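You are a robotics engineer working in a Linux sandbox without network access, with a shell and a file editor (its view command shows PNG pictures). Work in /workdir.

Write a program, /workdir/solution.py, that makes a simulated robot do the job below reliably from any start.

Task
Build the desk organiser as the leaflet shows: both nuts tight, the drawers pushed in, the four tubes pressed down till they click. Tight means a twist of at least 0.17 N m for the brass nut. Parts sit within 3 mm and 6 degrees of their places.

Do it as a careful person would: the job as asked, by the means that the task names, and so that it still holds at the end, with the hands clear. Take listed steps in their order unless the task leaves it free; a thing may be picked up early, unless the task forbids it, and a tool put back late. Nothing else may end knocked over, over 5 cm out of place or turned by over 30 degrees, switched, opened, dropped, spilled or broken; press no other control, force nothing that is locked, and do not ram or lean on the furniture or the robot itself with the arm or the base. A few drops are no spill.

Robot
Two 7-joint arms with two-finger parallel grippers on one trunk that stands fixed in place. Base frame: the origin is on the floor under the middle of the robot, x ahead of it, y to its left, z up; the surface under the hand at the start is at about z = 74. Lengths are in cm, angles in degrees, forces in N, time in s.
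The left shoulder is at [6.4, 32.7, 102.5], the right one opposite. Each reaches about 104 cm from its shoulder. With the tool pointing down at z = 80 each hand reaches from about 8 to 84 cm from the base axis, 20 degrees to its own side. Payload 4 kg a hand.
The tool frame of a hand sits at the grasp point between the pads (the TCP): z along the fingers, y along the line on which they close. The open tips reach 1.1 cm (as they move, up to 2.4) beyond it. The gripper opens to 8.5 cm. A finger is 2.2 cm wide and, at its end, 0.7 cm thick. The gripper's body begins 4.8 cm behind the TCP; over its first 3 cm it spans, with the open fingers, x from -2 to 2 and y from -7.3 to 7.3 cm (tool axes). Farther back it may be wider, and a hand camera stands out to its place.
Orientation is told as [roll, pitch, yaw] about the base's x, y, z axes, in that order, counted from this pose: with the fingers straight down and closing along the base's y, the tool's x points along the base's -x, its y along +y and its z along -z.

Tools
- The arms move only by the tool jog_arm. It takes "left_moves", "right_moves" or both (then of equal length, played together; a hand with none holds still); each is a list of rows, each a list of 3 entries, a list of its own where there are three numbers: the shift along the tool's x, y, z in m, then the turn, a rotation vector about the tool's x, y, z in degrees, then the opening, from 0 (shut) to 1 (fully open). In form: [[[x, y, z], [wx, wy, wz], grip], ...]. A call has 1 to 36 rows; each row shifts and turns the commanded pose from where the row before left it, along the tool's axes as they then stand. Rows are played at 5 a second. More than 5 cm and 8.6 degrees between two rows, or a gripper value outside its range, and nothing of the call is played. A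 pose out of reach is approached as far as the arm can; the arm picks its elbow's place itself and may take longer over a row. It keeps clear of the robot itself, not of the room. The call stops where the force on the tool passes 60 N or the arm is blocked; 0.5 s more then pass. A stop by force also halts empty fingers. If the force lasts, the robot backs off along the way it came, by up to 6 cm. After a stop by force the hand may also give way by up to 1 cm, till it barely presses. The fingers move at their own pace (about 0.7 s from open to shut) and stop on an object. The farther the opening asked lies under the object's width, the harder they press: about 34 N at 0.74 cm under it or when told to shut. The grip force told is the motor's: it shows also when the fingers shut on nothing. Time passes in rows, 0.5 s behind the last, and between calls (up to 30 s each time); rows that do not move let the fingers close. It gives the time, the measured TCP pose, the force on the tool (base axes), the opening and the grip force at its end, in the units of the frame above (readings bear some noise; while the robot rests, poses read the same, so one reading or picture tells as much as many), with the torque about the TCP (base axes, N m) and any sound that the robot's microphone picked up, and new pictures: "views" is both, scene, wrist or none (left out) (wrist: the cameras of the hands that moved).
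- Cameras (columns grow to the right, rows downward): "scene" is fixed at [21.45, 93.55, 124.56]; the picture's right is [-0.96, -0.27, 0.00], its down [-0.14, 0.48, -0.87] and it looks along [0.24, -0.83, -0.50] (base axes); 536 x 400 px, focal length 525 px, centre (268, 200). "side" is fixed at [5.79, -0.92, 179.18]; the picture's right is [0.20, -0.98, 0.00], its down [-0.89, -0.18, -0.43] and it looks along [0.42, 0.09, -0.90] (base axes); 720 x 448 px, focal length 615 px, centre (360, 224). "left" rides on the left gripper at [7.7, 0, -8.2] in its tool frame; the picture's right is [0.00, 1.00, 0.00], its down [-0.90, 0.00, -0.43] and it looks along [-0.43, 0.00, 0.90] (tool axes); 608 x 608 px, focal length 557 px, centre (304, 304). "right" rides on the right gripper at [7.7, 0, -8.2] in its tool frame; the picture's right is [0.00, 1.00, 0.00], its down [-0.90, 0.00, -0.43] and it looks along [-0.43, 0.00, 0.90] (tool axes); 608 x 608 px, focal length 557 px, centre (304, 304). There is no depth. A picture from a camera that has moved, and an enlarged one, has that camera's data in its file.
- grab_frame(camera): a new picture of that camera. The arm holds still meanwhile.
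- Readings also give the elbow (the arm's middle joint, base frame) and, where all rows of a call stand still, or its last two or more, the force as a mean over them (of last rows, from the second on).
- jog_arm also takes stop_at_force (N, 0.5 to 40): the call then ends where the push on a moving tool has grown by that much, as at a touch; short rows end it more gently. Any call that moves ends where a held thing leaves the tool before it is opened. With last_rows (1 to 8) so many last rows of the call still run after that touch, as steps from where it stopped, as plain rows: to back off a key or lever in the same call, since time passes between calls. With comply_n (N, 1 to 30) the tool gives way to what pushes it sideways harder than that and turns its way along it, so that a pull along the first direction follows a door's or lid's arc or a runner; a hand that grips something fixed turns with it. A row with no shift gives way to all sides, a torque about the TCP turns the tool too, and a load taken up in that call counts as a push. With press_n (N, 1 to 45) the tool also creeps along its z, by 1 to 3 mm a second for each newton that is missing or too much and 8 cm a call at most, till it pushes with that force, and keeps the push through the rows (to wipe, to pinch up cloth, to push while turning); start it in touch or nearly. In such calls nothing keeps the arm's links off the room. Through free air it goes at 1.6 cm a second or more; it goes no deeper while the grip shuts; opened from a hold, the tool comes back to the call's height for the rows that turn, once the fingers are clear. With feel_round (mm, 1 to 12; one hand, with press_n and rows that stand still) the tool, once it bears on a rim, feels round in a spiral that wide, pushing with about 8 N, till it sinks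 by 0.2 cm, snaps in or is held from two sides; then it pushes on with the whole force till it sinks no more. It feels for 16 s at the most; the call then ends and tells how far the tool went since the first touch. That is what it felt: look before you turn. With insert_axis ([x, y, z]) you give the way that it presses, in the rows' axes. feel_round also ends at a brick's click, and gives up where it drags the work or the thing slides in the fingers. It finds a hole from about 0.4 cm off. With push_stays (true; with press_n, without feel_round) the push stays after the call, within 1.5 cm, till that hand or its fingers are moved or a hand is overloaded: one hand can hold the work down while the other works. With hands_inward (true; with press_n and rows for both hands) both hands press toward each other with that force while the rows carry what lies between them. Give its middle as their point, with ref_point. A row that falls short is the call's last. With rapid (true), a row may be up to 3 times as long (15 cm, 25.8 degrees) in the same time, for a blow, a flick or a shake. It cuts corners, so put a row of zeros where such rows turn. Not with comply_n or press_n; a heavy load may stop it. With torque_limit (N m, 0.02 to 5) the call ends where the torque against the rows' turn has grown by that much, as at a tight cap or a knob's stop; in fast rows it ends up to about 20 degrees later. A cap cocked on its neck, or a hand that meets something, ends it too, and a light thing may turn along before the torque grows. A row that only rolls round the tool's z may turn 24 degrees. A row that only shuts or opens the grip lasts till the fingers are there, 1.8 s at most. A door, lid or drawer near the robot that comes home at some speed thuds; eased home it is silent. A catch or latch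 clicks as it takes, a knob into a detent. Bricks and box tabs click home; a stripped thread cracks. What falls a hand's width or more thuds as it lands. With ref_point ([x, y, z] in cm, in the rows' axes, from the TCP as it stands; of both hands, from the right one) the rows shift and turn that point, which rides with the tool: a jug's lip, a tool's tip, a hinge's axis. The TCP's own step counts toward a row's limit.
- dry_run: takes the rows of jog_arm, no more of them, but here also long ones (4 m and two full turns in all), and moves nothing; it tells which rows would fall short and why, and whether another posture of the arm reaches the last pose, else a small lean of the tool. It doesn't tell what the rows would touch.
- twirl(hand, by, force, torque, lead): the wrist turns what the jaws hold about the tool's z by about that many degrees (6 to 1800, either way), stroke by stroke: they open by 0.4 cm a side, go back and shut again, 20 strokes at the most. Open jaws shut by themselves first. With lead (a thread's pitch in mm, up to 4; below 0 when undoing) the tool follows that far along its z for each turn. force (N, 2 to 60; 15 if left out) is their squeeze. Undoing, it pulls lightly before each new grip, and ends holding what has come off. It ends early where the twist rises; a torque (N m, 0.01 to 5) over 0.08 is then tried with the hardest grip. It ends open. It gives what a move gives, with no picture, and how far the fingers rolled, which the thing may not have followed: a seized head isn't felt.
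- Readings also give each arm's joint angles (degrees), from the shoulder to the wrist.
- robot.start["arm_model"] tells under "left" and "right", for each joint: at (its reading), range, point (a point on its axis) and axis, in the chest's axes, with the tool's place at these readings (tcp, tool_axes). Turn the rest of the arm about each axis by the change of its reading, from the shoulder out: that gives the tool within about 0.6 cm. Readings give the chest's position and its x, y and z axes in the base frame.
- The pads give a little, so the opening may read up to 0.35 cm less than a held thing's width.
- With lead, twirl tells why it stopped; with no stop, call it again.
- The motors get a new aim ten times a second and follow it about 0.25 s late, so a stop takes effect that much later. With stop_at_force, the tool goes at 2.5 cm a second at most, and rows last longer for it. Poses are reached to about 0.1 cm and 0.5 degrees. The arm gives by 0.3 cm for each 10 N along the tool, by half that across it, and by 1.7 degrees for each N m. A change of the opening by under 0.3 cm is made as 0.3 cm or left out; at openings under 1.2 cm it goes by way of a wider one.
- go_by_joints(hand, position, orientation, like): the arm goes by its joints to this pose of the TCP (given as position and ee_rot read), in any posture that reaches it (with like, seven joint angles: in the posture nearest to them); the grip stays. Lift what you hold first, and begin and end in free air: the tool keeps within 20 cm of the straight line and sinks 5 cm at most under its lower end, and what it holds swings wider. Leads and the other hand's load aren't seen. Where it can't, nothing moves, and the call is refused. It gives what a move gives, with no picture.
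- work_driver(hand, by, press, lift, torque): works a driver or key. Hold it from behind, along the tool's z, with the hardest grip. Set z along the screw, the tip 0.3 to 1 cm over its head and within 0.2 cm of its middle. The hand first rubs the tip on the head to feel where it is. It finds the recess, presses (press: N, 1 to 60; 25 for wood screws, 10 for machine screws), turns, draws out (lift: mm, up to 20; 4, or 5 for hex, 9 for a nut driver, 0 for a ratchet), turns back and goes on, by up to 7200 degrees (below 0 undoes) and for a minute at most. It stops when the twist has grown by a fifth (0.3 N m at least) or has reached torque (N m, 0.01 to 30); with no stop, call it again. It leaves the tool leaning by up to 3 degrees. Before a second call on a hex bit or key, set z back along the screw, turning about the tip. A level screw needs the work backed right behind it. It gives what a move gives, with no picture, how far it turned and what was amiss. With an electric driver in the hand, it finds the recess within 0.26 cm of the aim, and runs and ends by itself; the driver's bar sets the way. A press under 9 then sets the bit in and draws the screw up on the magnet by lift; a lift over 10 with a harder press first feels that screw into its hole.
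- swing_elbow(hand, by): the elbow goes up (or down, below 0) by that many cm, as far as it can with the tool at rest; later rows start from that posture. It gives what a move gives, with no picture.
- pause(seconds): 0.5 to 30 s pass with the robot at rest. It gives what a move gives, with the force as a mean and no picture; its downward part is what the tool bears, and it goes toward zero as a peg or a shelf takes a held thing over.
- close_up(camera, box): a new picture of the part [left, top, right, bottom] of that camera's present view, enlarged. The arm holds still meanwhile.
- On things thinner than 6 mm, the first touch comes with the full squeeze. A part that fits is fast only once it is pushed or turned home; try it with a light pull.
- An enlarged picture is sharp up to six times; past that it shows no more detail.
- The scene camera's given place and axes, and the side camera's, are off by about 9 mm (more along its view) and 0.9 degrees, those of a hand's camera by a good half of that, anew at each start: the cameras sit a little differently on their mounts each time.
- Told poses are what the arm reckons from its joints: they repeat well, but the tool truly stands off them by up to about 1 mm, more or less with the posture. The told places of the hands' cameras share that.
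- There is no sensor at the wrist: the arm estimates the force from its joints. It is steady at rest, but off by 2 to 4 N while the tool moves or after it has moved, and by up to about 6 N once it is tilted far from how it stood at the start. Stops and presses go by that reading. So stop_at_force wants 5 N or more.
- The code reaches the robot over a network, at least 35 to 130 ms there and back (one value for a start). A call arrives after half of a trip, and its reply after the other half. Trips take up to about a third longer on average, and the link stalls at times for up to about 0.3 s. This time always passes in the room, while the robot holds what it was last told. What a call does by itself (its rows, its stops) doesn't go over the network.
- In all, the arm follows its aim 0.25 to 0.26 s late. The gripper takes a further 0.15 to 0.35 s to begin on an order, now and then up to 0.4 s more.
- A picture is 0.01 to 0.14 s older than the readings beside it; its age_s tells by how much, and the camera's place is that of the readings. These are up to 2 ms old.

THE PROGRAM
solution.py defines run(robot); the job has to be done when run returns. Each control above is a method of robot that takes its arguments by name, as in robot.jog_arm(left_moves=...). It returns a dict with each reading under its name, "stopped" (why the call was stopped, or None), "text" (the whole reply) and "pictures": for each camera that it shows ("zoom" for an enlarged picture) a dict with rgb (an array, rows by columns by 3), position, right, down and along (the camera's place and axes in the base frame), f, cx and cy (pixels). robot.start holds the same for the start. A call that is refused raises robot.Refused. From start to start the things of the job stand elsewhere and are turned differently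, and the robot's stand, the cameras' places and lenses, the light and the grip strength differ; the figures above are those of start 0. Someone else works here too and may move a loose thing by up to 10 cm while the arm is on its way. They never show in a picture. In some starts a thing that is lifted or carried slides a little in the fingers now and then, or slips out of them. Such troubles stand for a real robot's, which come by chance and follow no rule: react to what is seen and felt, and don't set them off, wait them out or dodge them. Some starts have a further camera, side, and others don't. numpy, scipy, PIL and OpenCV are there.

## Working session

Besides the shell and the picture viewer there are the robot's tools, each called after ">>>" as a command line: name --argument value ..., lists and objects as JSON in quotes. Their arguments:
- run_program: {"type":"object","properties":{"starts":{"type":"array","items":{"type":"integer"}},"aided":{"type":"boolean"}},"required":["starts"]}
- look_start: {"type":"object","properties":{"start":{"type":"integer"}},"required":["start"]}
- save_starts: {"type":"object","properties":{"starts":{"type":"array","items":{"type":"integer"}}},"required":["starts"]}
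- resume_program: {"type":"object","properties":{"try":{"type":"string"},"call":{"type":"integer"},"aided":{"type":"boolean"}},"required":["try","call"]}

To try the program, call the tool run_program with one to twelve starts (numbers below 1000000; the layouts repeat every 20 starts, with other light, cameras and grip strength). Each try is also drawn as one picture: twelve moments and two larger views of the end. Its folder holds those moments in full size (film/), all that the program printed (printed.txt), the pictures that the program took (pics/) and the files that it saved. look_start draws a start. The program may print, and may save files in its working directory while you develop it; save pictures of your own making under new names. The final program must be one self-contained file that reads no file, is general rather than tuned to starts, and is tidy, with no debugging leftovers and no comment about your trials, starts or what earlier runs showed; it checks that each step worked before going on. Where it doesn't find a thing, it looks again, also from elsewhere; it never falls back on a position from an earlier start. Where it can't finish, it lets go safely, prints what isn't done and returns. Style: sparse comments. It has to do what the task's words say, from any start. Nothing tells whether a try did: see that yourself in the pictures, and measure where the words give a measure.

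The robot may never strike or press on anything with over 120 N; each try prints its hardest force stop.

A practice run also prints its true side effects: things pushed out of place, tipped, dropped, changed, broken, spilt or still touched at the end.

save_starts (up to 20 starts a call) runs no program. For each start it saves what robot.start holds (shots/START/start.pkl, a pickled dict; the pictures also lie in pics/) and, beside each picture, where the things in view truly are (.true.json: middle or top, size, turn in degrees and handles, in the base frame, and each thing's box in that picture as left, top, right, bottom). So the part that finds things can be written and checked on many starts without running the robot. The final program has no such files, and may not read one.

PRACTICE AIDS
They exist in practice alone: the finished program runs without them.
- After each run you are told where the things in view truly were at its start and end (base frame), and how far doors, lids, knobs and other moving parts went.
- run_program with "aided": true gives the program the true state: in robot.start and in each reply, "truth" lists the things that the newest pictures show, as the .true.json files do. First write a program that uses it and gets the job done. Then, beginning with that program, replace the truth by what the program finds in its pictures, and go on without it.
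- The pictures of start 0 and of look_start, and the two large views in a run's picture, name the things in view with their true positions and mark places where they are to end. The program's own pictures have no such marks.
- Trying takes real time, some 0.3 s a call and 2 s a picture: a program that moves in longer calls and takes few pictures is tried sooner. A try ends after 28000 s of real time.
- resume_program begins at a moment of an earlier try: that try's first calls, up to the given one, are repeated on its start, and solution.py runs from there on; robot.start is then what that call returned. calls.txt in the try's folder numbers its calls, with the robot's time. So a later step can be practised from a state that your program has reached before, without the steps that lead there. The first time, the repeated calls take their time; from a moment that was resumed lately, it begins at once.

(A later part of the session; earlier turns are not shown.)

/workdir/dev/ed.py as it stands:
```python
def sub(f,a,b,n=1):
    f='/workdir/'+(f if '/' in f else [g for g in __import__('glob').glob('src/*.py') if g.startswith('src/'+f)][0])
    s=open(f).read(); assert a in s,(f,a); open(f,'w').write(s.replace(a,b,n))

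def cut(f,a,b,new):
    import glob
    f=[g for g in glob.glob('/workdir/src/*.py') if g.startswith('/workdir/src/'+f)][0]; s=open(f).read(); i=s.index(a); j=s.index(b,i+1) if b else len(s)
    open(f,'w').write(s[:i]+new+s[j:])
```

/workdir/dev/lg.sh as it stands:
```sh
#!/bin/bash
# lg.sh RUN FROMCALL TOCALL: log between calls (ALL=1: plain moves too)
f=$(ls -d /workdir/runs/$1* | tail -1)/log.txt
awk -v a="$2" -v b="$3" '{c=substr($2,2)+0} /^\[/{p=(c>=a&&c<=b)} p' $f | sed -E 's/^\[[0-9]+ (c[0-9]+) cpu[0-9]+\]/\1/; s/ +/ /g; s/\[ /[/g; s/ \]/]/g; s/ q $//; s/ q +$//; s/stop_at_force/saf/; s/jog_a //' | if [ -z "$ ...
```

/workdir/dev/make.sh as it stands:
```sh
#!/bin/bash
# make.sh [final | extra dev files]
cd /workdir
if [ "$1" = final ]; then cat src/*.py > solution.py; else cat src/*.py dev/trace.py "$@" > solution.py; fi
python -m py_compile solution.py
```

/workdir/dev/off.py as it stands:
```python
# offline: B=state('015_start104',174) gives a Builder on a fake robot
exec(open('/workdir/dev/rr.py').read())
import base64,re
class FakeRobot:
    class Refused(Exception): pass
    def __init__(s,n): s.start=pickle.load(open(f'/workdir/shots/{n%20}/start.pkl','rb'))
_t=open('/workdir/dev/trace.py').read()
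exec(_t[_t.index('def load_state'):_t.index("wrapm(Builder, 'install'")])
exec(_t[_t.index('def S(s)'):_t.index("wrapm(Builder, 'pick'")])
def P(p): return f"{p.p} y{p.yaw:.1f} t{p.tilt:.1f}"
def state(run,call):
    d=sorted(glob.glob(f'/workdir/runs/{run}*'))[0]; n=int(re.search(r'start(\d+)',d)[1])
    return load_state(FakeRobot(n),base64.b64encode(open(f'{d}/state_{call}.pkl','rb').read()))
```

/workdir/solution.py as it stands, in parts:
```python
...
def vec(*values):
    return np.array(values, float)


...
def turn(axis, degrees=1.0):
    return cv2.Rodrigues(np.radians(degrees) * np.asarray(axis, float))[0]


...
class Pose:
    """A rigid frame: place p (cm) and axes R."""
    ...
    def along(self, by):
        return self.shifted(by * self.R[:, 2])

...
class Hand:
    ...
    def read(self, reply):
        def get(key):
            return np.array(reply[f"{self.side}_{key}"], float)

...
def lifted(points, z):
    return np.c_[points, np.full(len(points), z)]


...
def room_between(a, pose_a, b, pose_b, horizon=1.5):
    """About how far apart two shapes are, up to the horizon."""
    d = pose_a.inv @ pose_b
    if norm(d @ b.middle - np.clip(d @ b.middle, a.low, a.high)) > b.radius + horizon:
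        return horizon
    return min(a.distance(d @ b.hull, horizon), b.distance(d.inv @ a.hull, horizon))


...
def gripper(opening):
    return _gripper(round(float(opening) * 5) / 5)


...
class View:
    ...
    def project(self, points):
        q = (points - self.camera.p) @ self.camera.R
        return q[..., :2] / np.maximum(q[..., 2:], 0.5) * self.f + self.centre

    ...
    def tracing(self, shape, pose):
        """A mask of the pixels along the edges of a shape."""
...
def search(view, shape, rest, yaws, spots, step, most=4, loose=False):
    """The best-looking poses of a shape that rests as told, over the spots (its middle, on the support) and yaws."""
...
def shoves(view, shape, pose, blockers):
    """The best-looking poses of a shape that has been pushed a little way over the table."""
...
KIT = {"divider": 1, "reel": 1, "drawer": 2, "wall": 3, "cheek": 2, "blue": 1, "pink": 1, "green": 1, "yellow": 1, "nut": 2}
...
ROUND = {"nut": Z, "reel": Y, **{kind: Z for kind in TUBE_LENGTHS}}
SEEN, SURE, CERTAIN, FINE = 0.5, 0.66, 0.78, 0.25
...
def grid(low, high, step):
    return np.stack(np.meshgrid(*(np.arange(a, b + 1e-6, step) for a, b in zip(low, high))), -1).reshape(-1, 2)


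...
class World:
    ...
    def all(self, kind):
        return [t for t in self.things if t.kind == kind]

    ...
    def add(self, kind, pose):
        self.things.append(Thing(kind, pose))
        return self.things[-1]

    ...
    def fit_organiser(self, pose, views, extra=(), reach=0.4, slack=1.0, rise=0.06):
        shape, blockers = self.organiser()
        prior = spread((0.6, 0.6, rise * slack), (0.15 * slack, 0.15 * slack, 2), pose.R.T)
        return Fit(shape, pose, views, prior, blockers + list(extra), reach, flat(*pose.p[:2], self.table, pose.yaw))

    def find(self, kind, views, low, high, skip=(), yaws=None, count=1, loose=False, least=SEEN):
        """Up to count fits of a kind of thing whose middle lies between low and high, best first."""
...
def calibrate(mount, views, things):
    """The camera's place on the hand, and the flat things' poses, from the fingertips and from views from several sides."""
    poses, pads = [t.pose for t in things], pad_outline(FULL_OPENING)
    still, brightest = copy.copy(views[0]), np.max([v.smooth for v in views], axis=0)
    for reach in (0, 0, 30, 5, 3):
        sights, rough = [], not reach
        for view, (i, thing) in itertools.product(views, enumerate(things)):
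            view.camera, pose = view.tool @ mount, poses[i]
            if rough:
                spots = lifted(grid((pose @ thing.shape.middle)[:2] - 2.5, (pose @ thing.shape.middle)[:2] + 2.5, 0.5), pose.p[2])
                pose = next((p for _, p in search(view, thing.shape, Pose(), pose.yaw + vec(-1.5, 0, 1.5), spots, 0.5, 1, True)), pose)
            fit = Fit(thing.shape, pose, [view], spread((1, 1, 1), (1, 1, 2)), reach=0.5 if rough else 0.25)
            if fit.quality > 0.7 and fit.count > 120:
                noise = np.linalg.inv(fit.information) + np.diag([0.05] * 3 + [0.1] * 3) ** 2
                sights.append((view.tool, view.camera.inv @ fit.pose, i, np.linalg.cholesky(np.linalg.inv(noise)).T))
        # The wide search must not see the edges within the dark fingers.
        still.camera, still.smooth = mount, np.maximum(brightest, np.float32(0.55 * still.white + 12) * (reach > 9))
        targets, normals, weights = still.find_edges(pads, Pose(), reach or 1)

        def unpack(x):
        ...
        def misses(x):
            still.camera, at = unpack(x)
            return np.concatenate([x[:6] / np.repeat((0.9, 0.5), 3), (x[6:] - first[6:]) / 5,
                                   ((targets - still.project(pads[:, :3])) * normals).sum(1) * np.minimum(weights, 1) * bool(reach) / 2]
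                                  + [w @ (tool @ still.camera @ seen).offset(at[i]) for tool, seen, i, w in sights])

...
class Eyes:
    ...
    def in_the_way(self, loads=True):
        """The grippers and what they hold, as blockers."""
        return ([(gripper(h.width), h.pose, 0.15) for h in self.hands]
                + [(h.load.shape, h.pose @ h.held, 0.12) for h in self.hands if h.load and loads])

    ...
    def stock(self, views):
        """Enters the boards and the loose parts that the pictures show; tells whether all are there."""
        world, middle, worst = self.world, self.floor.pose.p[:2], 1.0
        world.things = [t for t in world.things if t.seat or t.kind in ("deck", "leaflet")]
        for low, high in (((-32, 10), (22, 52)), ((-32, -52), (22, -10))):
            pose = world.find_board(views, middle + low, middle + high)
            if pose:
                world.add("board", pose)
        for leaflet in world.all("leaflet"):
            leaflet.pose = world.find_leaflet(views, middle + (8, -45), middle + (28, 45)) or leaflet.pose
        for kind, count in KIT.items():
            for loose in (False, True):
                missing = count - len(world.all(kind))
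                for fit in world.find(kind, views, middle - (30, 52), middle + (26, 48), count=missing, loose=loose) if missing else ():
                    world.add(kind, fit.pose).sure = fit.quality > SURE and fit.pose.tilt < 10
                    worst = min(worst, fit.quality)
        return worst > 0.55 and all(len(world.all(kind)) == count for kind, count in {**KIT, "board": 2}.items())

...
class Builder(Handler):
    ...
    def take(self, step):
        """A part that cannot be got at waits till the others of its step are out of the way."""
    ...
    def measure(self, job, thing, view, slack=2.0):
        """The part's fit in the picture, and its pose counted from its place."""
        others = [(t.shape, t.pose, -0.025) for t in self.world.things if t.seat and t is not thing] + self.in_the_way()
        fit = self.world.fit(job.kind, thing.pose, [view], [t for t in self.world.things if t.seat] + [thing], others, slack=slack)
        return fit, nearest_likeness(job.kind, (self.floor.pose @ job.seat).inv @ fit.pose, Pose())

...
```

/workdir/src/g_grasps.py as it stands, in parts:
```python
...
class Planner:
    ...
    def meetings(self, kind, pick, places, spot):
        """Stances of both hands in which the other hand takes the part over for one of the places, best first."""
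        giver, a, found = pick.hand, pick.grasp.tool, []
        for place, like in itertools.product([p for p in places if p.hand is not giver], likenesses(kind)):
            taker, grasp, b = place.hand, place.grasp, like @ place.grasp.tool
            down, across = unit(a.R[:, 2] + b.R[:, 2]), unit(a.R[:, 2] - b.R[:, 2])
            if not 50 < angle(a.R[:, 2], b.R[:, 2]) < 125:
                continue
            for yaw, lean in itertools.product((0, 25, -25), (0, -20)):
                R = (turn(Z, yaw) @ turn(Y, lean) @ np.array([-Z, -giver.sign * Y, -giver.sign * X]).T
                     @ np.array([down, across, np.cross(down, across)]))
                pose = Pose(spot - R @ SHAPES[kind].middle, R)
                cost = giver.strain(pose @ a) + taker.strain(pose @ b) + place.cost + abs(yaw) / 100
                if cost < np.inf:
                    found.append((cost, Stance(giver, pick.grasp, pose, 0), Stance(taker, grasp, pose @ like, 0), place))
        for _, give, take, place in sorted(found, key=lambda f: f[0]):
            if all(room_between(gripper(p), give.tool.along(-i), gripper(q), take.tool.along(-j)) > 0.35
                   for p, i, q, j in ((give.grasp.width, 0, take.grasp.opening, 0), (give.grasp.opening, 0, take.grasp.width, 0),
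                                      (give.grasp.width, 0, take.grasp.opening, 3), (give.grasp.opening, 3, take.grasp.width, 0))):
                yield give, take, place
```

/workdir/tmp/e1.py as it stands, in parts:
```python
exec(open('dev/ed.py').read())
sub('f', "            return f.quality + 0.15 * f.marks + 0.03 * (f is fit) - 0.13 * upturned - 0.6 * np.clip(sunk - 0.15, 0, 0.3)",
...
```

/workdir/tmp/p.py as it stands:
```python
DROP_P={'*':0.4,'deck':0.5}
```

```bash
cd /workdir && W=150 dev/lg.sh 046_start1018 0 2000 | grep "PRINT\|HARN\|SETD\|JOB\|PICK\|SLID\|off \|DRAG\|PASS\|PLACE" | head -24; sed -i "s#runs/0\[2-4\]\*_start10\[0-9\]\[0-9\]#runs/046*#" tmp/t2.py; python tmp/t2.py
```

```text
c459 === JOB left drawer
c459 PICK drawer right tool [56.58 -26.53 79.63] yaw -96 tilt 0 pt [-2.4 4.33 2.5] w 0.4 cost 0.50
c467 PRINT left drawer: the drawer lies otherwise than it seemed
c470 PICK drawer right tool [56.52 -22. 79.62] yaw -84 tilt 0 pt [-2.4 4.33 2.5] w 0.4 cost 0.41
c479 PLACE right tool [58.95 5.47 79.49] yaw -0 tilt 0 pt [-2.4 4.33 2.5] w 0.4 cost 0.05
c508 off left drawer [-0.02 0.06 0.] [-0. -0. 0.12]
c508 === JOB right drawer
c508 PICK drawer right tool [53.27 -43.64 79.63] yaw 1 tilt 0 pt [-2.4 -4.33 2.5] w 0.4 cost 0.00
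c518 PLACE right tool [59.01 -13.21 79.53] yaw -0 tilt 0 pt [-2.4 -4.33 2.5] w 0.4 cost 0.00
c547 off right drawer [0. -0.01 0.] [0. -0.01 0.2]
c549 PRINT Not done: green tube, yellow tube, blue tube, pink tube, inner cheek, outer cheek, divider, reel
046_start1018 5 l true foot +0.23 | z err -0.08 free -0.04 | y err +0.06 free +0.09 | basez 74.01 73.98
046_start1018 14 l true foot +0.06 | z err +0.07 free +0.07 | y err +0.15 free +0.14 | basez 74.01 74.02
```

```bash
cd /workdir && awk 'length>130{print FILENAME":"FNR": "length}' src/*.py | xargs -n2 echo | head -40; cat src/a_math.py src/b_arm.py | head -230
```

```text
src/e_vision.py:218: 145
src/e_vision.py:233: 131
src/f_world.py:32: 137
src/f_world.py:262: 135
src/f_world.py:277: 136
src/g_grasps.py:177: 149
src/g_grasps.py:269: 131
src/h_eyes.py:158: 136
src/h_eyes.py:197: 134
src/j_builder.py:272: 131
"""Builds the desk organiser from its leaflet with two arms and their hand cameras."""
import contextlib
import copy
import functools
import itertools
import re

import cv2
import numpy as np
from scipy.optimize import least_squares
from scipy.spatial.transform import Rotation

X, Y, Z = np.eye(3)
DOWN = np.diag([-1.0, 1.0, -1.0])


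class Trouble(Exception):
    """A step did not work."""


class Dropped(Trouble):
    """A part has left the fingers."""


class Blocked(Trouble):
    """No hand gets at a part."""


class Lost(Trouble):
    """The organiser has moved."""


def vec(*values):
    return np.array(values, float)


def norm(v):
    return float(np.linalg.norm(v))


def unit(v):
    return v / (np.linalg.norm(v, axis=-1, keepdims=True) + 1e-12)


def turn(axis, degrees=1.0):
    return cv2.Rodrigues(np.radians(degrees) * np.asarray(axis, float))[0]


def turn_of(R):
    return Rotation.from_matrix(R).as_rotvec(degrees=True)


def wrap(degrees, period=360.0):
    return (degrees + period / 2) % period - period / 2


def heading(v):
    return float(np.degrees(np.arctan2(v[1], v[0])))


def angle(a, b):
    return float(np.degrees(np.arccos(np.clip(unit(a) @ unit(b), -1, 1))))


def aligning(a, b):
    """The least turn that takes direction a to direction b."""
    return turn(unit(np.cross(a, b)), angle(a, b))


class Pose:
    """A rigid frame: place p (cm) and axes R."""

    def __init__(self, p=(0, 0, 0), R=None):
        self.p = np.array(p, float)
        self.R = np.eye(3) if R is None else np.array(R, float)

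    def __matmul__(self, other):
        if isinstance(other, Pose):
            return Pose(self.R @ other.p + self.p, self.R @ other.R)
        return np.asarray(other, float) @ self.R.T + self.p

    @property
    def inv(self):
        return Pose(-self.R.T @ self.p, self.R.T)

    @property
    def yaw(self):
        return heading(self.R[:, 0])

    @property
    def tilt(self):
        return angle(self.R[:, 2], Z)

    def shifted(self, by):
        return Pose(self.p + by, self.R)

    def up(self, by):
        return self.shifted(by * Z)

    def at_height(self, z):
        return self.up(z - self.p[2])

    def along(self, by):
        return self.shifted(by * self.R[:, 2])

    def nudged(self, d):
        """Shifted (cm) and turned (degrees) along its own axes."""
        return self @ Pose(d[:3], turn(d[3:]))

    def offset(self, other):
        d = self.inv @ other
        return np.r_[d.p, turn_of(d.R)]

    def gap(self, other):
        d = self.offset(other)
        return norm(d[:3]), norm(d[3:])


def flat(x, y, z, yaw=0.0):
    return Pose((x, y, z), turn(Z, yaw))


def tool_pose(p, yaw=0.0, pitch=0.0):
    return Pose(p, turn(Z, yaw) @ turn(Y, pitch) @ DOWN)


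def between(a, b, laps=0, step=4.5, degrees=8.0):
    """Even steps from a to b; laps adds whole turns about the vertical."""
    quat = Rotation.from_matrix(b.R @ a.R.T).as_quat()
    spin = wrap(2 * np.degrees(np.arctan2(quat[2], quat[3]))) + 360 * laps
    lean = turn_of(turn(Z, -spin) @ b.R @ a.R.T)
    n = int(np.ceil(max(norm(b.p - a.p) / step, np.hypot(spin, norm(lean)) / degrees, 1e-6)))
    return [Pose(a.p + t * (b.p - a.p), turn(Z, t * spin) @ turn(lean, t) @ a.R)
            for t in np.arange(1, n + 1) / n]


def through(poses, **limits):
    return [p for a, b in zip(poses, poses[1:]) for p in between(a, b, **limits)]


ELBOW_FLOOR, WRIST = 100.0, 31.0


class Arm:
    """Kinematics of one arm, from the model that the robot gives."""

    def __init__(self, model, chest):
        self.zero = np.array(model["at"], float)
        self.low, self.high = np.array(model["range"], float).T
        self.points = chest @ np.array(model["point"], float)
        self.axes = unit(np.array(model["axis"], float) @ chest.R.T)
        self.tool = chest @ Pose(model["tcp"], Rotation.from_matrix(np.array(model["tool_axes"]).T).as_matrix())
        self.shoulder = self.points[1]

    def stretch(self, tool):
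        """From the shoulder to the wrist."""
        return tool.along(-WRIST).p - self.shoulder

    def forward(self, q):
        R, t = np.eye(3), np.zeros(3)
        points, axes = np.empty((7, 3)), np.empty((7, 3))
        for i, (point, axis, d) in enumerate(zip(self.points, self.axes, q - self.zero)):
            points[i], axes[i] = R @ point + t, R @ axis
            R = R @ turn(axis, d)
            t = points[i] - R @ point
        return Pose(R @ self.tool.p + t, R @ self.tool.R), points, axes

    def margin(self, q):
        room = np.minimum(q - self.low, self.high - q)
        return float(min(room.min(), room[3] if q[3] > 70 else room[3] - 14))

    def solve(self, q, goal, rounds=8, relax=2.0):
        """Joint angles near q that reach the goal, drifting off the limits; None if there are none."""
        q = np.array(q, float)
        for k in range(rounds):
            pose, points, axes = self.forward(q)
            error = np.r_[(goal.p - pose.p) / 30, cv2.Rodrigues(goal.R @ pose.R.T)[0].ravel()]
            size = norm(error)
            if size < 2e-3 and k:
                return q
            J = np.vstack([np.cross(axes, pose.p - points).T / 30, axes.T])
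            push = (np.exp((self.low - q) / 15) - np.exp((q - self.high) / 15)) * 4
            push[1] -= np.sign(q[1]) * np.clip((abs(q[1]) - 55) / 60, 0, 1)
            push = np.radians(np.clip(push, -1, 1) * relax) * (k < rounds - 4 and (k == 0 or size > 0.02))
            free = np.ones(7)
            for _ in range(3):
                A = J * free
                inverse = A.T @ np.linalg.inv(A @ A.T + 1e-4 * np.eye(6))
                dq = np.degrees(push * free + inverse @ (error * min(1, 0.5 / (size + 1e-9)) - A @ push))
                stuck = ((q <= self.low) & (dq < 0)) | ((q >= self.high) & (dq > 0))
                if not stuck.any():
                    break
                free[stuck] = 0
            q = np.clip(q + dq * min(1, 30 / (abs(dq).max() + 1e-9)), self.low, self.high)
        return None

    def follow(self, q, poses):
        """The least room to a joint limit along the poses; negative if they can't be followed."""
        room = 90.0
        for pose in poses:
            nxt = self.solve(q, pose)
            if nxt is None or abs(nxt - q).max() > 35 or self.forward(nxt)[1][3][2] < ELBOW_FLOOR:
                return -1.0
            q = nxt
            room = min(room, self.margin(q))
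        return room

    def postures(self, goal):
        """Different joint solutions for a pose, with the elbow up."""
        bearing = np.sign(self.axes[0][2]) * heading(self.stretch(goal))
        found = []
        for swing, flip, wrist, roll in itertools.product((0, -55, 55), (1, -1), (1, -1), (-90, 90)):
            q = vec(bearing - swing * 0.6, 35, swing, 85, -swing * 0.4, 75, roll)
            if flip < 0:
                q[:3] = q[0] + 180, -q[1], q[2] + 180
            if wrist < 0:
                q[4:6] = q[4] + 180, -q[5]
            q = self.solve(np.clip(wrap(q), self.low + 3, self.high - 3), goal, rounds=30, relax=4.0)
            if q is not None and all(abs(q - other).max() > 20 for other in found):
                found.append(q)
        return [q for q in found if self.forward(q)[1][3][2] > ELBOW_FLOOR + 8]
```

```bash
cd /workdir && for x in e_vision:218 e_vision:233 f_world:32 f_world:262 f_world:277 g_grasps:177 g_grasps:269 h_eyes:158 h_eyes:197 j_builder:272; do sed -n "${x#*:}p" src/${x%:*}.py; done; sed -n 1,200p src/e_vision.py
```

```text
                    w = np.minimum(weights, 1) / (1 + (miss / (0.3 * pixels)) ** 2) ** 2 / max(1.0, 0.3 * pixels) ** 2 / max(1.0, len(miss) / 40)
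        own = [hit[~np.any([0 * hit] + [view.tracing(*other)[cells] for other in near], axis=0)] for view, cells, hit in self.hits]
PAD_LINES = [((-1.07, 0.01, -0.6), (-1.07, 0.01, -2.2)), ((-0.5, 0, -0.04), (0.55, 0, -0.04)), ((1.02, 0.2, -0.24), (1.02, 0.55, -0.24))]
                pose = next((p for _, p in search(view, thing.shape, Pose(), pose.yaw + vec(-1.5, 0, 1.5), spots, 0.5, 1, True)), pose)
                                   ((targets - still.project(pads[:, :3])) * normals).sum(1) * np.minimum(weights, 1) * bool(reach) / 2]
            at, depth, aside = thing.pose @ like @ Pose(R=turn(ROUND.get(kind, 0 * Z), spin)), np.clip(depth, 0.05, 0.7), np.clip(aside, -0.85, 0.85)
                                      (give.grasp.width, 0, take.grasp.opening, 3), (give.grasp.opening, 3, take.grasp.width, 0))):
                for fit in world.find(kind, views, middle - (30, 52), middle + (26, 48), count=missing, loose=loose) if missing else ():
            fits = [world.fit_organiser(pose, [view], extra, 0.25) for pose in shoves(view, fit.shape, self.floor.pose, fit.blockers)]
        fit = self.world.fit(job.kind, thing.pose, [view], [t for t in self.world.things if t.seat] + [thing], others, slack=slack)


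# Each paint is a stretch in (log red/green, log green/blue) with the table as white, and a width.
PAINTS = {
    "table": ((-0.01, -0.02), (0.04, 0.07), 0.04), "wood": ((0.10, 0.18), (0.26, 0.48), 0.03),
    "board": ((0.21, 0.18), (0.33, 0.38), 0.025), "tape": ((0.25, 0.58), (0.34, 0.9), 0.05),
    "brass": ((0.14, 0.7), (0.38, 1.25), 0.13), "yellow": ((0.22, 0.85), (0.26, 1.9), 0.08),
    "red": ((0.65, 0.2), (1.2, 0.15), 0.15), "pink": ((0.42, -0.05), (0.72, -0.2), 0.1),
    "blue": ((0.0, -0.26), (-0.6, -0.75), 0.13), "teal": ((-0.2, 0.12), (-1.0, 0.0), 0.1),
    "green": ((-0.2, 0.45), (-0.7, 1.0), 0.16),
}
TONES = np.float32([[0.35, 0.5, 0.15], [1.2, -1.2, 0], [0.35, 0.35, -0.7]])
DIRECTIONS = 8


def white_of(pictures):
    pixels = np.vstack([cv2.resize(np.float32(rgb), None, fx=0.25, fy=0.25, interpolation=cv2.INTER_AREA).reshape(-1, 3)
                        for rgb in pictures]) + 1
    grey = pixels[(pixels.max(1) < 1.3 * pixels.min(1)) & (pixels.max(1) < 252)]
    if len(grey) < 200:
        return vec(135, 132, 120)
    return np.median(grey[grey[:, 1] >= np.percentile(grey[:, 1], 60)], axis=0)


class View:
    """A picture from a hand camera, with the tool pose at which it was taken."""

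    def __init__(self, picture, tcp, mount, opening, white=None):
        axes = Rotation.from_matrix(np.array([picture["right"], picture["down"], picture["along"]]).T).as_matrix()
        self.tool = Pose(tcp, axes @ CAMERA.R.T)
        self.camera = self.tool @ mount
        self.f, self.centre = picture["f"], vec(picture["cx"], picture["cy"]) - 0.5
        self.rgb, self.fingers = np.asarray(picture["rgb"]), gripper(opening)
        self.white = white_of([self.rgb]) if white is None else white
        self.size = vec(*self.rgb.shape[1::-1])
        self.smooth = cv2.GaussianBlur(np.float32(self.rgb), (0, 0), 0.8) + 12
        self.paints, self.tracings = {}, {}

    def project(self, points):
        q = (points - self.camera.p) @ self.camera.R
        return q[..., :2] / np.maximum(q[..., 2:], 0.5) * self.f + self.centre

    def on_level(self, pixels, z):
        pixels = np.atleast_2d(pixels)
        rays = lifted((pixels - self.centre) / self.f, 1) @ self.camera.R.T
        return self.camera.p + rays * ((z - self.camera.p[2]) / np.minimum(rays[:, 2:], -0.05))

    def inside(self, pixels, border=3):
        return ((pixels > border) & (pixels < self.size - 1 - border)).all(-1)

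    def scale(self, point):
        return self.f / max(norm(point - self.camera.p), 1.0)

    def blind(self):
        """The fingers and the picture's border."""
        mask = np.ones(self.rgb.shape[:2], np.uint8)
        mask[2:-2, 2:-2] = 0
        for prism in self.fingers.prisms[5:]:
            cv2.fillConvexPoly(mask, cv2.convexHull(np.int32(self.project(self.tool @ prism.corners))), 1)
        return cv2.dilate(mask, np.ones((5, 5), np.uint8)) > 0

    def chroma(self):
        logs = np.log(cv2.GaussianBlur(np.float32(self.rgb), (0, 0), 1.1) / np.float32(self.white) + 0.06)
        return logs[..., :2] - logs[..., 1:]

    def paint(self, name):
        """How well each pixel matches the paint, from 0 to 1."""
        if name not in self.paints:
            a, b, width = map(np.float32, PAINTS[name])
            d = self.chroma - a
            d -= np.clip(d @ (b - a) / ((b - a) @ (b - a)), 0, 1)[..., None] * (b - a)
            match = 1 / (1 + ((d * d).sum(2) / (1.7 * width) ** 2) ** 3)
            if name == "brass":
                glare = (self.smooth[..., 1] > 1.55 * self.white[1]) & (self.chroma[..., 1] > 0.08) & (self.chroma[..., 0] < 0.1)
                match = np.maximum(match, np.float32(0.8) * glare)
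            self.paints[name] = np.where(self.blind, np.float32(0.5), match)
        return self.paints[name]

    def edge_gaps(self):
        """For each direction, the distance from each pixel to the next edge that runs across it."""
        tones = cv2.transform(np.log(self.smooth), TONES)
        dx, dy = (cv2.Sobel(tones, -1, *d, scale=0.125) for d in ((1, 0), (0, 1)))
        xx, yy, xy = (dx * dx).sum(2), (dy * dy).sum(2), (dx * dy).sum(2)
        way = 0.5 * np.arctan2(2 * xy, xx - yy)
        size = np.sqrt(np.hypot(2 * xy, xx - yy))
        low = max(0.018, 2.5 * float(np.median(size)))
        edges = cv2.Canny(*(np.int16(1000 * size * f(way)) for f in (np.cos, np.sin)), 1000 * low, 1800 * low, L2gradient=True)
        edges = (edges > 0) & ~self.blind
        return np.array([cv2.distanceTransform(np.uint8(~(edges & (abs(wrap(way / np.pi * DIRECTIONS - k, DIRECTIONS)) < 0.95))),
                                               cv2.DIST_L2, 3) for k in range(DIRECTIONS)])

    def cells(self, pixels):
        column, row = np.moveaxis(np.clip(pixels + 0.5, 0, self.size - 1).astype(int), -1, 0)
        return row, column

    def sample(self, image, points):
        """The image's values where the points show, and -1 for those out of sight."""
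        pixels = self.project(points)
        return np.where(self.inside(pixels) & ~self.blind[self.cells(pixels)], np.float32(image[self.cells(pixels)]), -1)

    def unhidden(self, points, blockers):
        """Which points are in the picture and not behind the fingers or the (shape, pose, margin) blockers."""
        seen = self.inside(self.project(points))
        for shape, pose, margin in [(self.fingers, self.tool, 0.06), *blockers]:
            eye, local = pose.inv @ self.camera.p, pose.inv @ points
            if not seen.any():
                break
            if np.linalg.norm(np.cross(unit(local[seen] - eye), shape.middle - eye), axis=1).min() > shape.radius + 0.3:
                continue
            for prism in shape.prisms:
                if prism.distance(eye[None])[0] > 1.5:
                    seen[seen] = ~prism.hides(eye, local[seen], margin)
        return seen

    def visible_edges(self, shape, pose, blockers):
        e = shape.edges
        e = e[facing(e, unit(pose.inv @ self.camera.p - e[:, :3]))]
        return e[self.unhidden(pose @ e[:, :3], [*itself(shape, pose), *blockers])]

    def tracing(self, shape, pose):
        """A mask of the pixels along the edges of a shape."""
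        if pose not in self.tracings:
            e = self.visible_edges(shape, pose, [])
            ends = np.stack([self.project(pose @ (e[:, :3] + s * e[:, 3:6])) for s in (0.25, -0.25)], 1)
            width = max(round(0.3 * self.scale(pose @ shape.middle)), 3)
            self.tracings[pose] = cv2.polylines(np.zeros(self.blind.shape, np.uint8), np.int32(ends + 0.5), False, 1, width) > 0
        return self.tracings[pose]

    def colour_match(self, shape, pose, blockers):
        """The paint of each visible point of the shape's faces, and how well the picture matches it."""
        s = shape.skin
        keep = ((unit(pose.inv @ self.camera.p - s[:, :3]) * s[:, 3:]).sum(1) > 0.25) & (shape.paints != "steel")
        keep[keep] = self.unhidden(pose @ s[keep, :3], [*itself(shape, pose), *blockers])
        return shape.paints[keep], self.match(shape.paints[keep], pose @ s[keep, :3])

    def match(self, paints, points):
        row, column = self.cells(self.project(points))
        match = np.zeros(row.shape)
        for name in np.unique(paints):
            match[..., paints == name] = self.paint(name)[row[..., paints == name], column[..., paints == name]]
        return match

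    def across(self, edges, pose):
        """Pixels of the edge points and the picture's directions across them (for a hole's rim: inward)."""
        points = pose @ edges[:, :3]
        pixels = self.project(points)
        along = unit(self.project(points + 0.01 * edges[:, 3:6] @ pose.R.T) - pixels)
        normals = np.c_[-along[:, 1], along[:, 0]]
        flip = ((self.project(points + 0.01 * edges[:, 6:9] @ pose.R.T) - pixels) * normals).sum(1) < 0
        return pixels, np.where(flip[:, None], -normals, normals)

    def find_edges(self, edges, pose, reach):
        """Looks across each edge point for the picture's edge: its pixel, the direction across it, and a weight."""
        pixels, normals = self.across(edges, pose)
        ticks = np.arange(-np.ceil(reach) - 2.5, np.ceil(reach) + 2.6, 0.5)
        along = np.c_[normals[:, 1], -normals[:, 0]]
        profile = 0
        for side in (-1.5, 0, 1.5):
            at = np.float32(pixels[:, None] + normals[:, None] * ticks[:, None] + side * along[:, None])
            profile += cv2.remap(self.smooth, at[..., 0], at[..., 1], cv2.INTER_CUBIC, borderMode=cv2.BORDER_REPLICATE) / 3
        rise, level, ticks = profile[:, 2:] - profile[:, :-2], profile[:, 1:-1], ticks[1:-1]
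        slope = (rise / level) @ TONES.T
        strength = np.linalg.norm(slope, axis=2) * np.where((edges[:, 12:] == 2) & (slope[..., 0] > 0), 0.4, 1)
        here = strength[:, 3:-3]
        merit = np.where((here >= strength[:, 2:-4]) & (here > strength[:, 4:-2]) & (here > 0.012),
                         np.sqrt(np.minimum(here, 0.15)) * np.exp(-(ticks[3:-3] / reach) ** 2), 0)
        row, best = np.arange(len(edges)), merit.argmax(1) + 3
        weights = (merit.max(1) > 0) * strength[row, best] / 0.05
        # Relative contrast peaks on an edge's dark side; the plain contrast gives its true place.
        near = rise[row[:, None], best[:, None] + np.arange(-3, 4)] / level[row, best][:, None]
        plain = ((near @ TONES.T) * slope[row, best][:, None]).sum(2)
        peak = plain[:, 1:-1].argmax(1) + 1
        a, b, c = (plain[row, peak + k] for k in (-1, 0, 1))
        shift = ticks[best + peak - 3] + np.clip(0.25 * (a - c) / np.minimum(a - 2 * b + c, -1e-9), -0.3, 0.3)
        return pixels + normals * shift[:, None], normals, weights


def itself(shape, pose):
    return [(member, pose @ place, -0.025) for member, place in shape.members]


def facing(edges, to_eye):
    a, b, kind = (to_eye * edges[:, 6:9]).sum(-1), (to_eye * edges[:, 9:12]).sum(-1), edges[:, 12]
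    return (np.choose(kind.astype(int), (np.maximum(a, b) > 0, a * b < 0, b > 0.2, np.minimum(a, b) > 0))
            & (abs((to_eye * edges[:, 3:6]).sum(-1)) < 0.97))


def spread(shifts, turns, frame=np.eye(3)):
    """Information matrix of a pose with these standard deviations along the frame's axes (cm, degrees)."""
    both = np.kron(np.eye(2), frame)
    return both @ np.diag(1 / np.r_[shifts, turns] ** 2) @ both.T


class Fit:
    """Pulls a shape's edges onto those in the pictures; the prior is an information matrix about centre."""

    def __init__(self, shape, pose, views, prior, blockers=(), reach=0.4, centre=None):
```

```bash
cd /workdir && python - <<'E'
exec(open('dev/ed.py').read())
sub('e','''                    w = np.minimum(weights, 1) / (1 + (miss / (0.3 * pixels)) ** 2) ** 2 / max(1.0, 0.3 * pixels) ** 2 / max(1.0, len(miss) / 40)
''','''                    w = np.minimum(weights, 1) / (1 + (miss / (0.3 * pixels)) ** 2) ** 2
                    w /= max(1.0, 0.3 * pixels) ** 2 * max(1.0, len(miss) / 40)
''')
sub('e','''        own = [hit[~np.any([0 * hit] + [view.tracing(*other)[cells] for other in near], axis=0)] for view, cells, hit in self.hits]
''','''        own = [hit[~np.any([0 * hit] + [view.tracing(*other)[cells] for other in near], axis=0)]
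               for view, cells, hit in self.hits]
''')
sub('f','''((-0.5, 0, -0.04), (0.55, 0, -0.04)), ((1.02''','''((-0.5, 0, -0.04), (0.55, 0, -0.04)),
             ((1.02''')
sub('f','''                spots = lifted(grid((pose @ thing.shape.middle)[:2] - 2.5, (pose @ thing.shape.middle)[:2] + 2.5, 0.5), pose.p[2])
                pose = next((p for _, p in search(view, thing.shape, Pose(), pose.yaw + vec(-1.5, 0, 1.5), spots, 0.5, 1, True)), pose)
''','''                middle, yaws = (pose @ thing.shape.middle)[:2], pose.yaw + vec(-1.5, 0, 1.5)
                spots = lifted(grid(middle - 2.5, middle + 2.5, 0.5), pose.p[2])
                pose = next((p for _, p in search(view, thing.shape, Pose(), yaws, spots, 0.5, 1, True)), pose)
''')
sub('f','''            return np.concatenate([x[:6] / np.repeat((0.9, 0.5), 3), (x[6:] - first[6:]) / 5,
                                   ((targets - still.project(pads[:, :3])) * normals).sum(1) * np.minimum(weights, 1) * bool(reach) / 2]
''','''            outline = ((targets - still.project(pads[:, :3])) * normals).sum(1) * np.minimum(weights, 1) * bool(reach) / 2
            return np.concatenate([x[:6] / np.repeat((0.9, 0.5), 3), (x[6:] - first[6:]) / 5, outline]
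''')
sub('g','''            at, depth, aside = thing.pose @ like @ Pose(R=turn(ROUND.get(kind, 0 * Z), spin)), np.clip(depth, 0.05, 0.7), np.clip(aside, -0.85, 0.85)
''','''            at = thing.pose @ like @ Pose(R=turn(ROUND.get(kind, 0 * Z), spin))
            depth, aside = np.clip(depth, 0.05, 0.7), np.clip(aside, -0.85, 0.85)
''')
cut('g','''            if all(room_between(gripper(p), give.tool.along(-i)''',None,'''            giving, taking = (give.grasp.opening, take.grasp.width), (give.grasp.width, take.grasp.opening)
            if all(room_between(gripper(p), give.tool.along(-i), gripper(q), take.tool.along(-j)) > 0.35
                   for (p, q), i, j in ((taking, 0, 0), (giving, 0, 0), (taking, 0, 3), (giving, 3, 0))):
                yield give, take, place
''')
sub('h','''        for kind, count in KIT.items():
            for loose in (False, True):
                missing = count - len(world.all(kind))
                for fit in world.find(kind, views, middle - (30, 52), middle + (26, 48), count=missing, loose=loose) if missing else ():
                    world.add(kind, fit.pose).sure = fit.quality > SURE and fit.pose.tilt < 10
''','''        for (kind, count), loose in itertools.product(KIT.items(), (False, True)):
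            missing = count - len(world.all(kind))
            if missing:
                for fit in world.find(kind, views, middle - (30, 52), middle + (26, 48), count=missing, loose=loose):
                    world.add(kind, fit.pose).sure = fit.quality > SURE and fit.pose.tilt < 10
''')
sub('h','''            fits = [world.fit_organiser(pose, [view], extra, 0.25) for pose in shoves(view, fit.shape, self.floor.pose, fit.blockers)]
''','''            poses = shoves(view, fit.shape, self.floor.pose, fit.blockers)
            fits = [world.fit_organiser(pose, [view], extra, 0.25) for pose in poses]
''')
sub('j','''        others = [(t.shape, t.pose, -0.025) for t in self.world.things if t.seat and t is not thing] + self.in_the_way()
        fit = self.world.fit(job.kind, thing.pose, [view], [t for t in self.world.things if t.seat] + [thing], others, slack=slack)
''','''        built = [t for t in self.world.things if t.seat and t is not thing]
        others = [(t.shape, t.pose, -0.025) for t in built] + self.in_the_way()
        fit = self.world.fit(job.kind, thing.pose, [view], [*built, thing], others, slack=slack)
''')
E
awk 'length>130{print FILENAME":"FNR": "length}' src/*.py; grep -n "meetings" -A22 src/g_grasps.py | tail -8; cat dev/drop.py; echo "DROP_P={'*':0.3,'deck':0.4}" > tmp/p.py; dev/make.sh tmp/p.py dev/drop.py; python -m pyflakes solution.py 2>&1 | head -3
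```

```text
264-                cost = giver.strain(pose @ a) + taker.strain(pose @ b) + place.cost + abs(yaw) / 100
265-                if cost < np.inf:
266-                    found.append((cost, Stance(giver, pick.grasp, pose, 0), Stance(taker, grasp, pose @ like, 0), place))
267-        for _, give, take, place in sorted(found, key=lambda f: f[0]):
268-            giving, taking = (give.grasp.opening, take.grasp.width), (give.grasp.width, take.grasp.opening)
269-            if all(room_between(gripper(p), give.tool.along(-i), gripper(q), take.tool.along(-j)) > 0.35
270-                   for (p, q), i, j in ((taking, 0, 0), (giving, 0, 0), (taking, 0, 3), (giving, 3, 0))):
271-                yield give, take, place

# ---- practice harness: lets go of a carried part on purpose, to exercise the recovery ----
RNG = np.random.default_rng(int(time.time() * 1000) % 2**31)
DROP = {'p': globals().get('DROP_P', {}), 'armed': False, 'seen': set()}
def _arm(s, job):
    if job.name not in DROP['seen']:
        DROP['seen'].add(job.name); DROP['armed'] = RNG.random() < DROP['p'].get(job.kind, DROP['p'].get('*', 0.4))
wrapm(Builder, 'install', None, _arm)
_travel = Hand.travel
def travel(self, poses):
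    if self.load and DROP['armed'] and len(poses) > 5:
        DROP['armed'] = False
        poses = [self.eased(p) for p in poses]
        k = int(RNG.integers(2, min(len(poses), 32) + 1)); part = (poses + poses[-1:] * 4)[:k + 4]
        rows = self.rows(part); wide = min((self.grasp.width + 1.0) / FULL_OPENING, 1)
        for r in rows[k - 1:]: r[2] = wide
        load, self.load = self.load, None
        self.read(self.robot.jog_arm(**{self.side + '_moves': rows})); self.aim = part[-1]
        note(' HARNESS drop', load.kind, k, 'of', len(poses), self.pose.p)
        self.load = load; self.opening = 1; self.set_opening(0)
        return
    return _travel(self, poses)
Hand.travel = travel
python3.13: No module named pyflakes
```

```bash
cd /workdir && dev/make.sh && grep -c HARNESS solution.py; rm -rf tmp/src_047; cp -r src tmp/src_047; du -sh runs; df -h . | tail -1
```

```text
0
10G	runs
/dev/vda        252G   12G   70G  15% /
```

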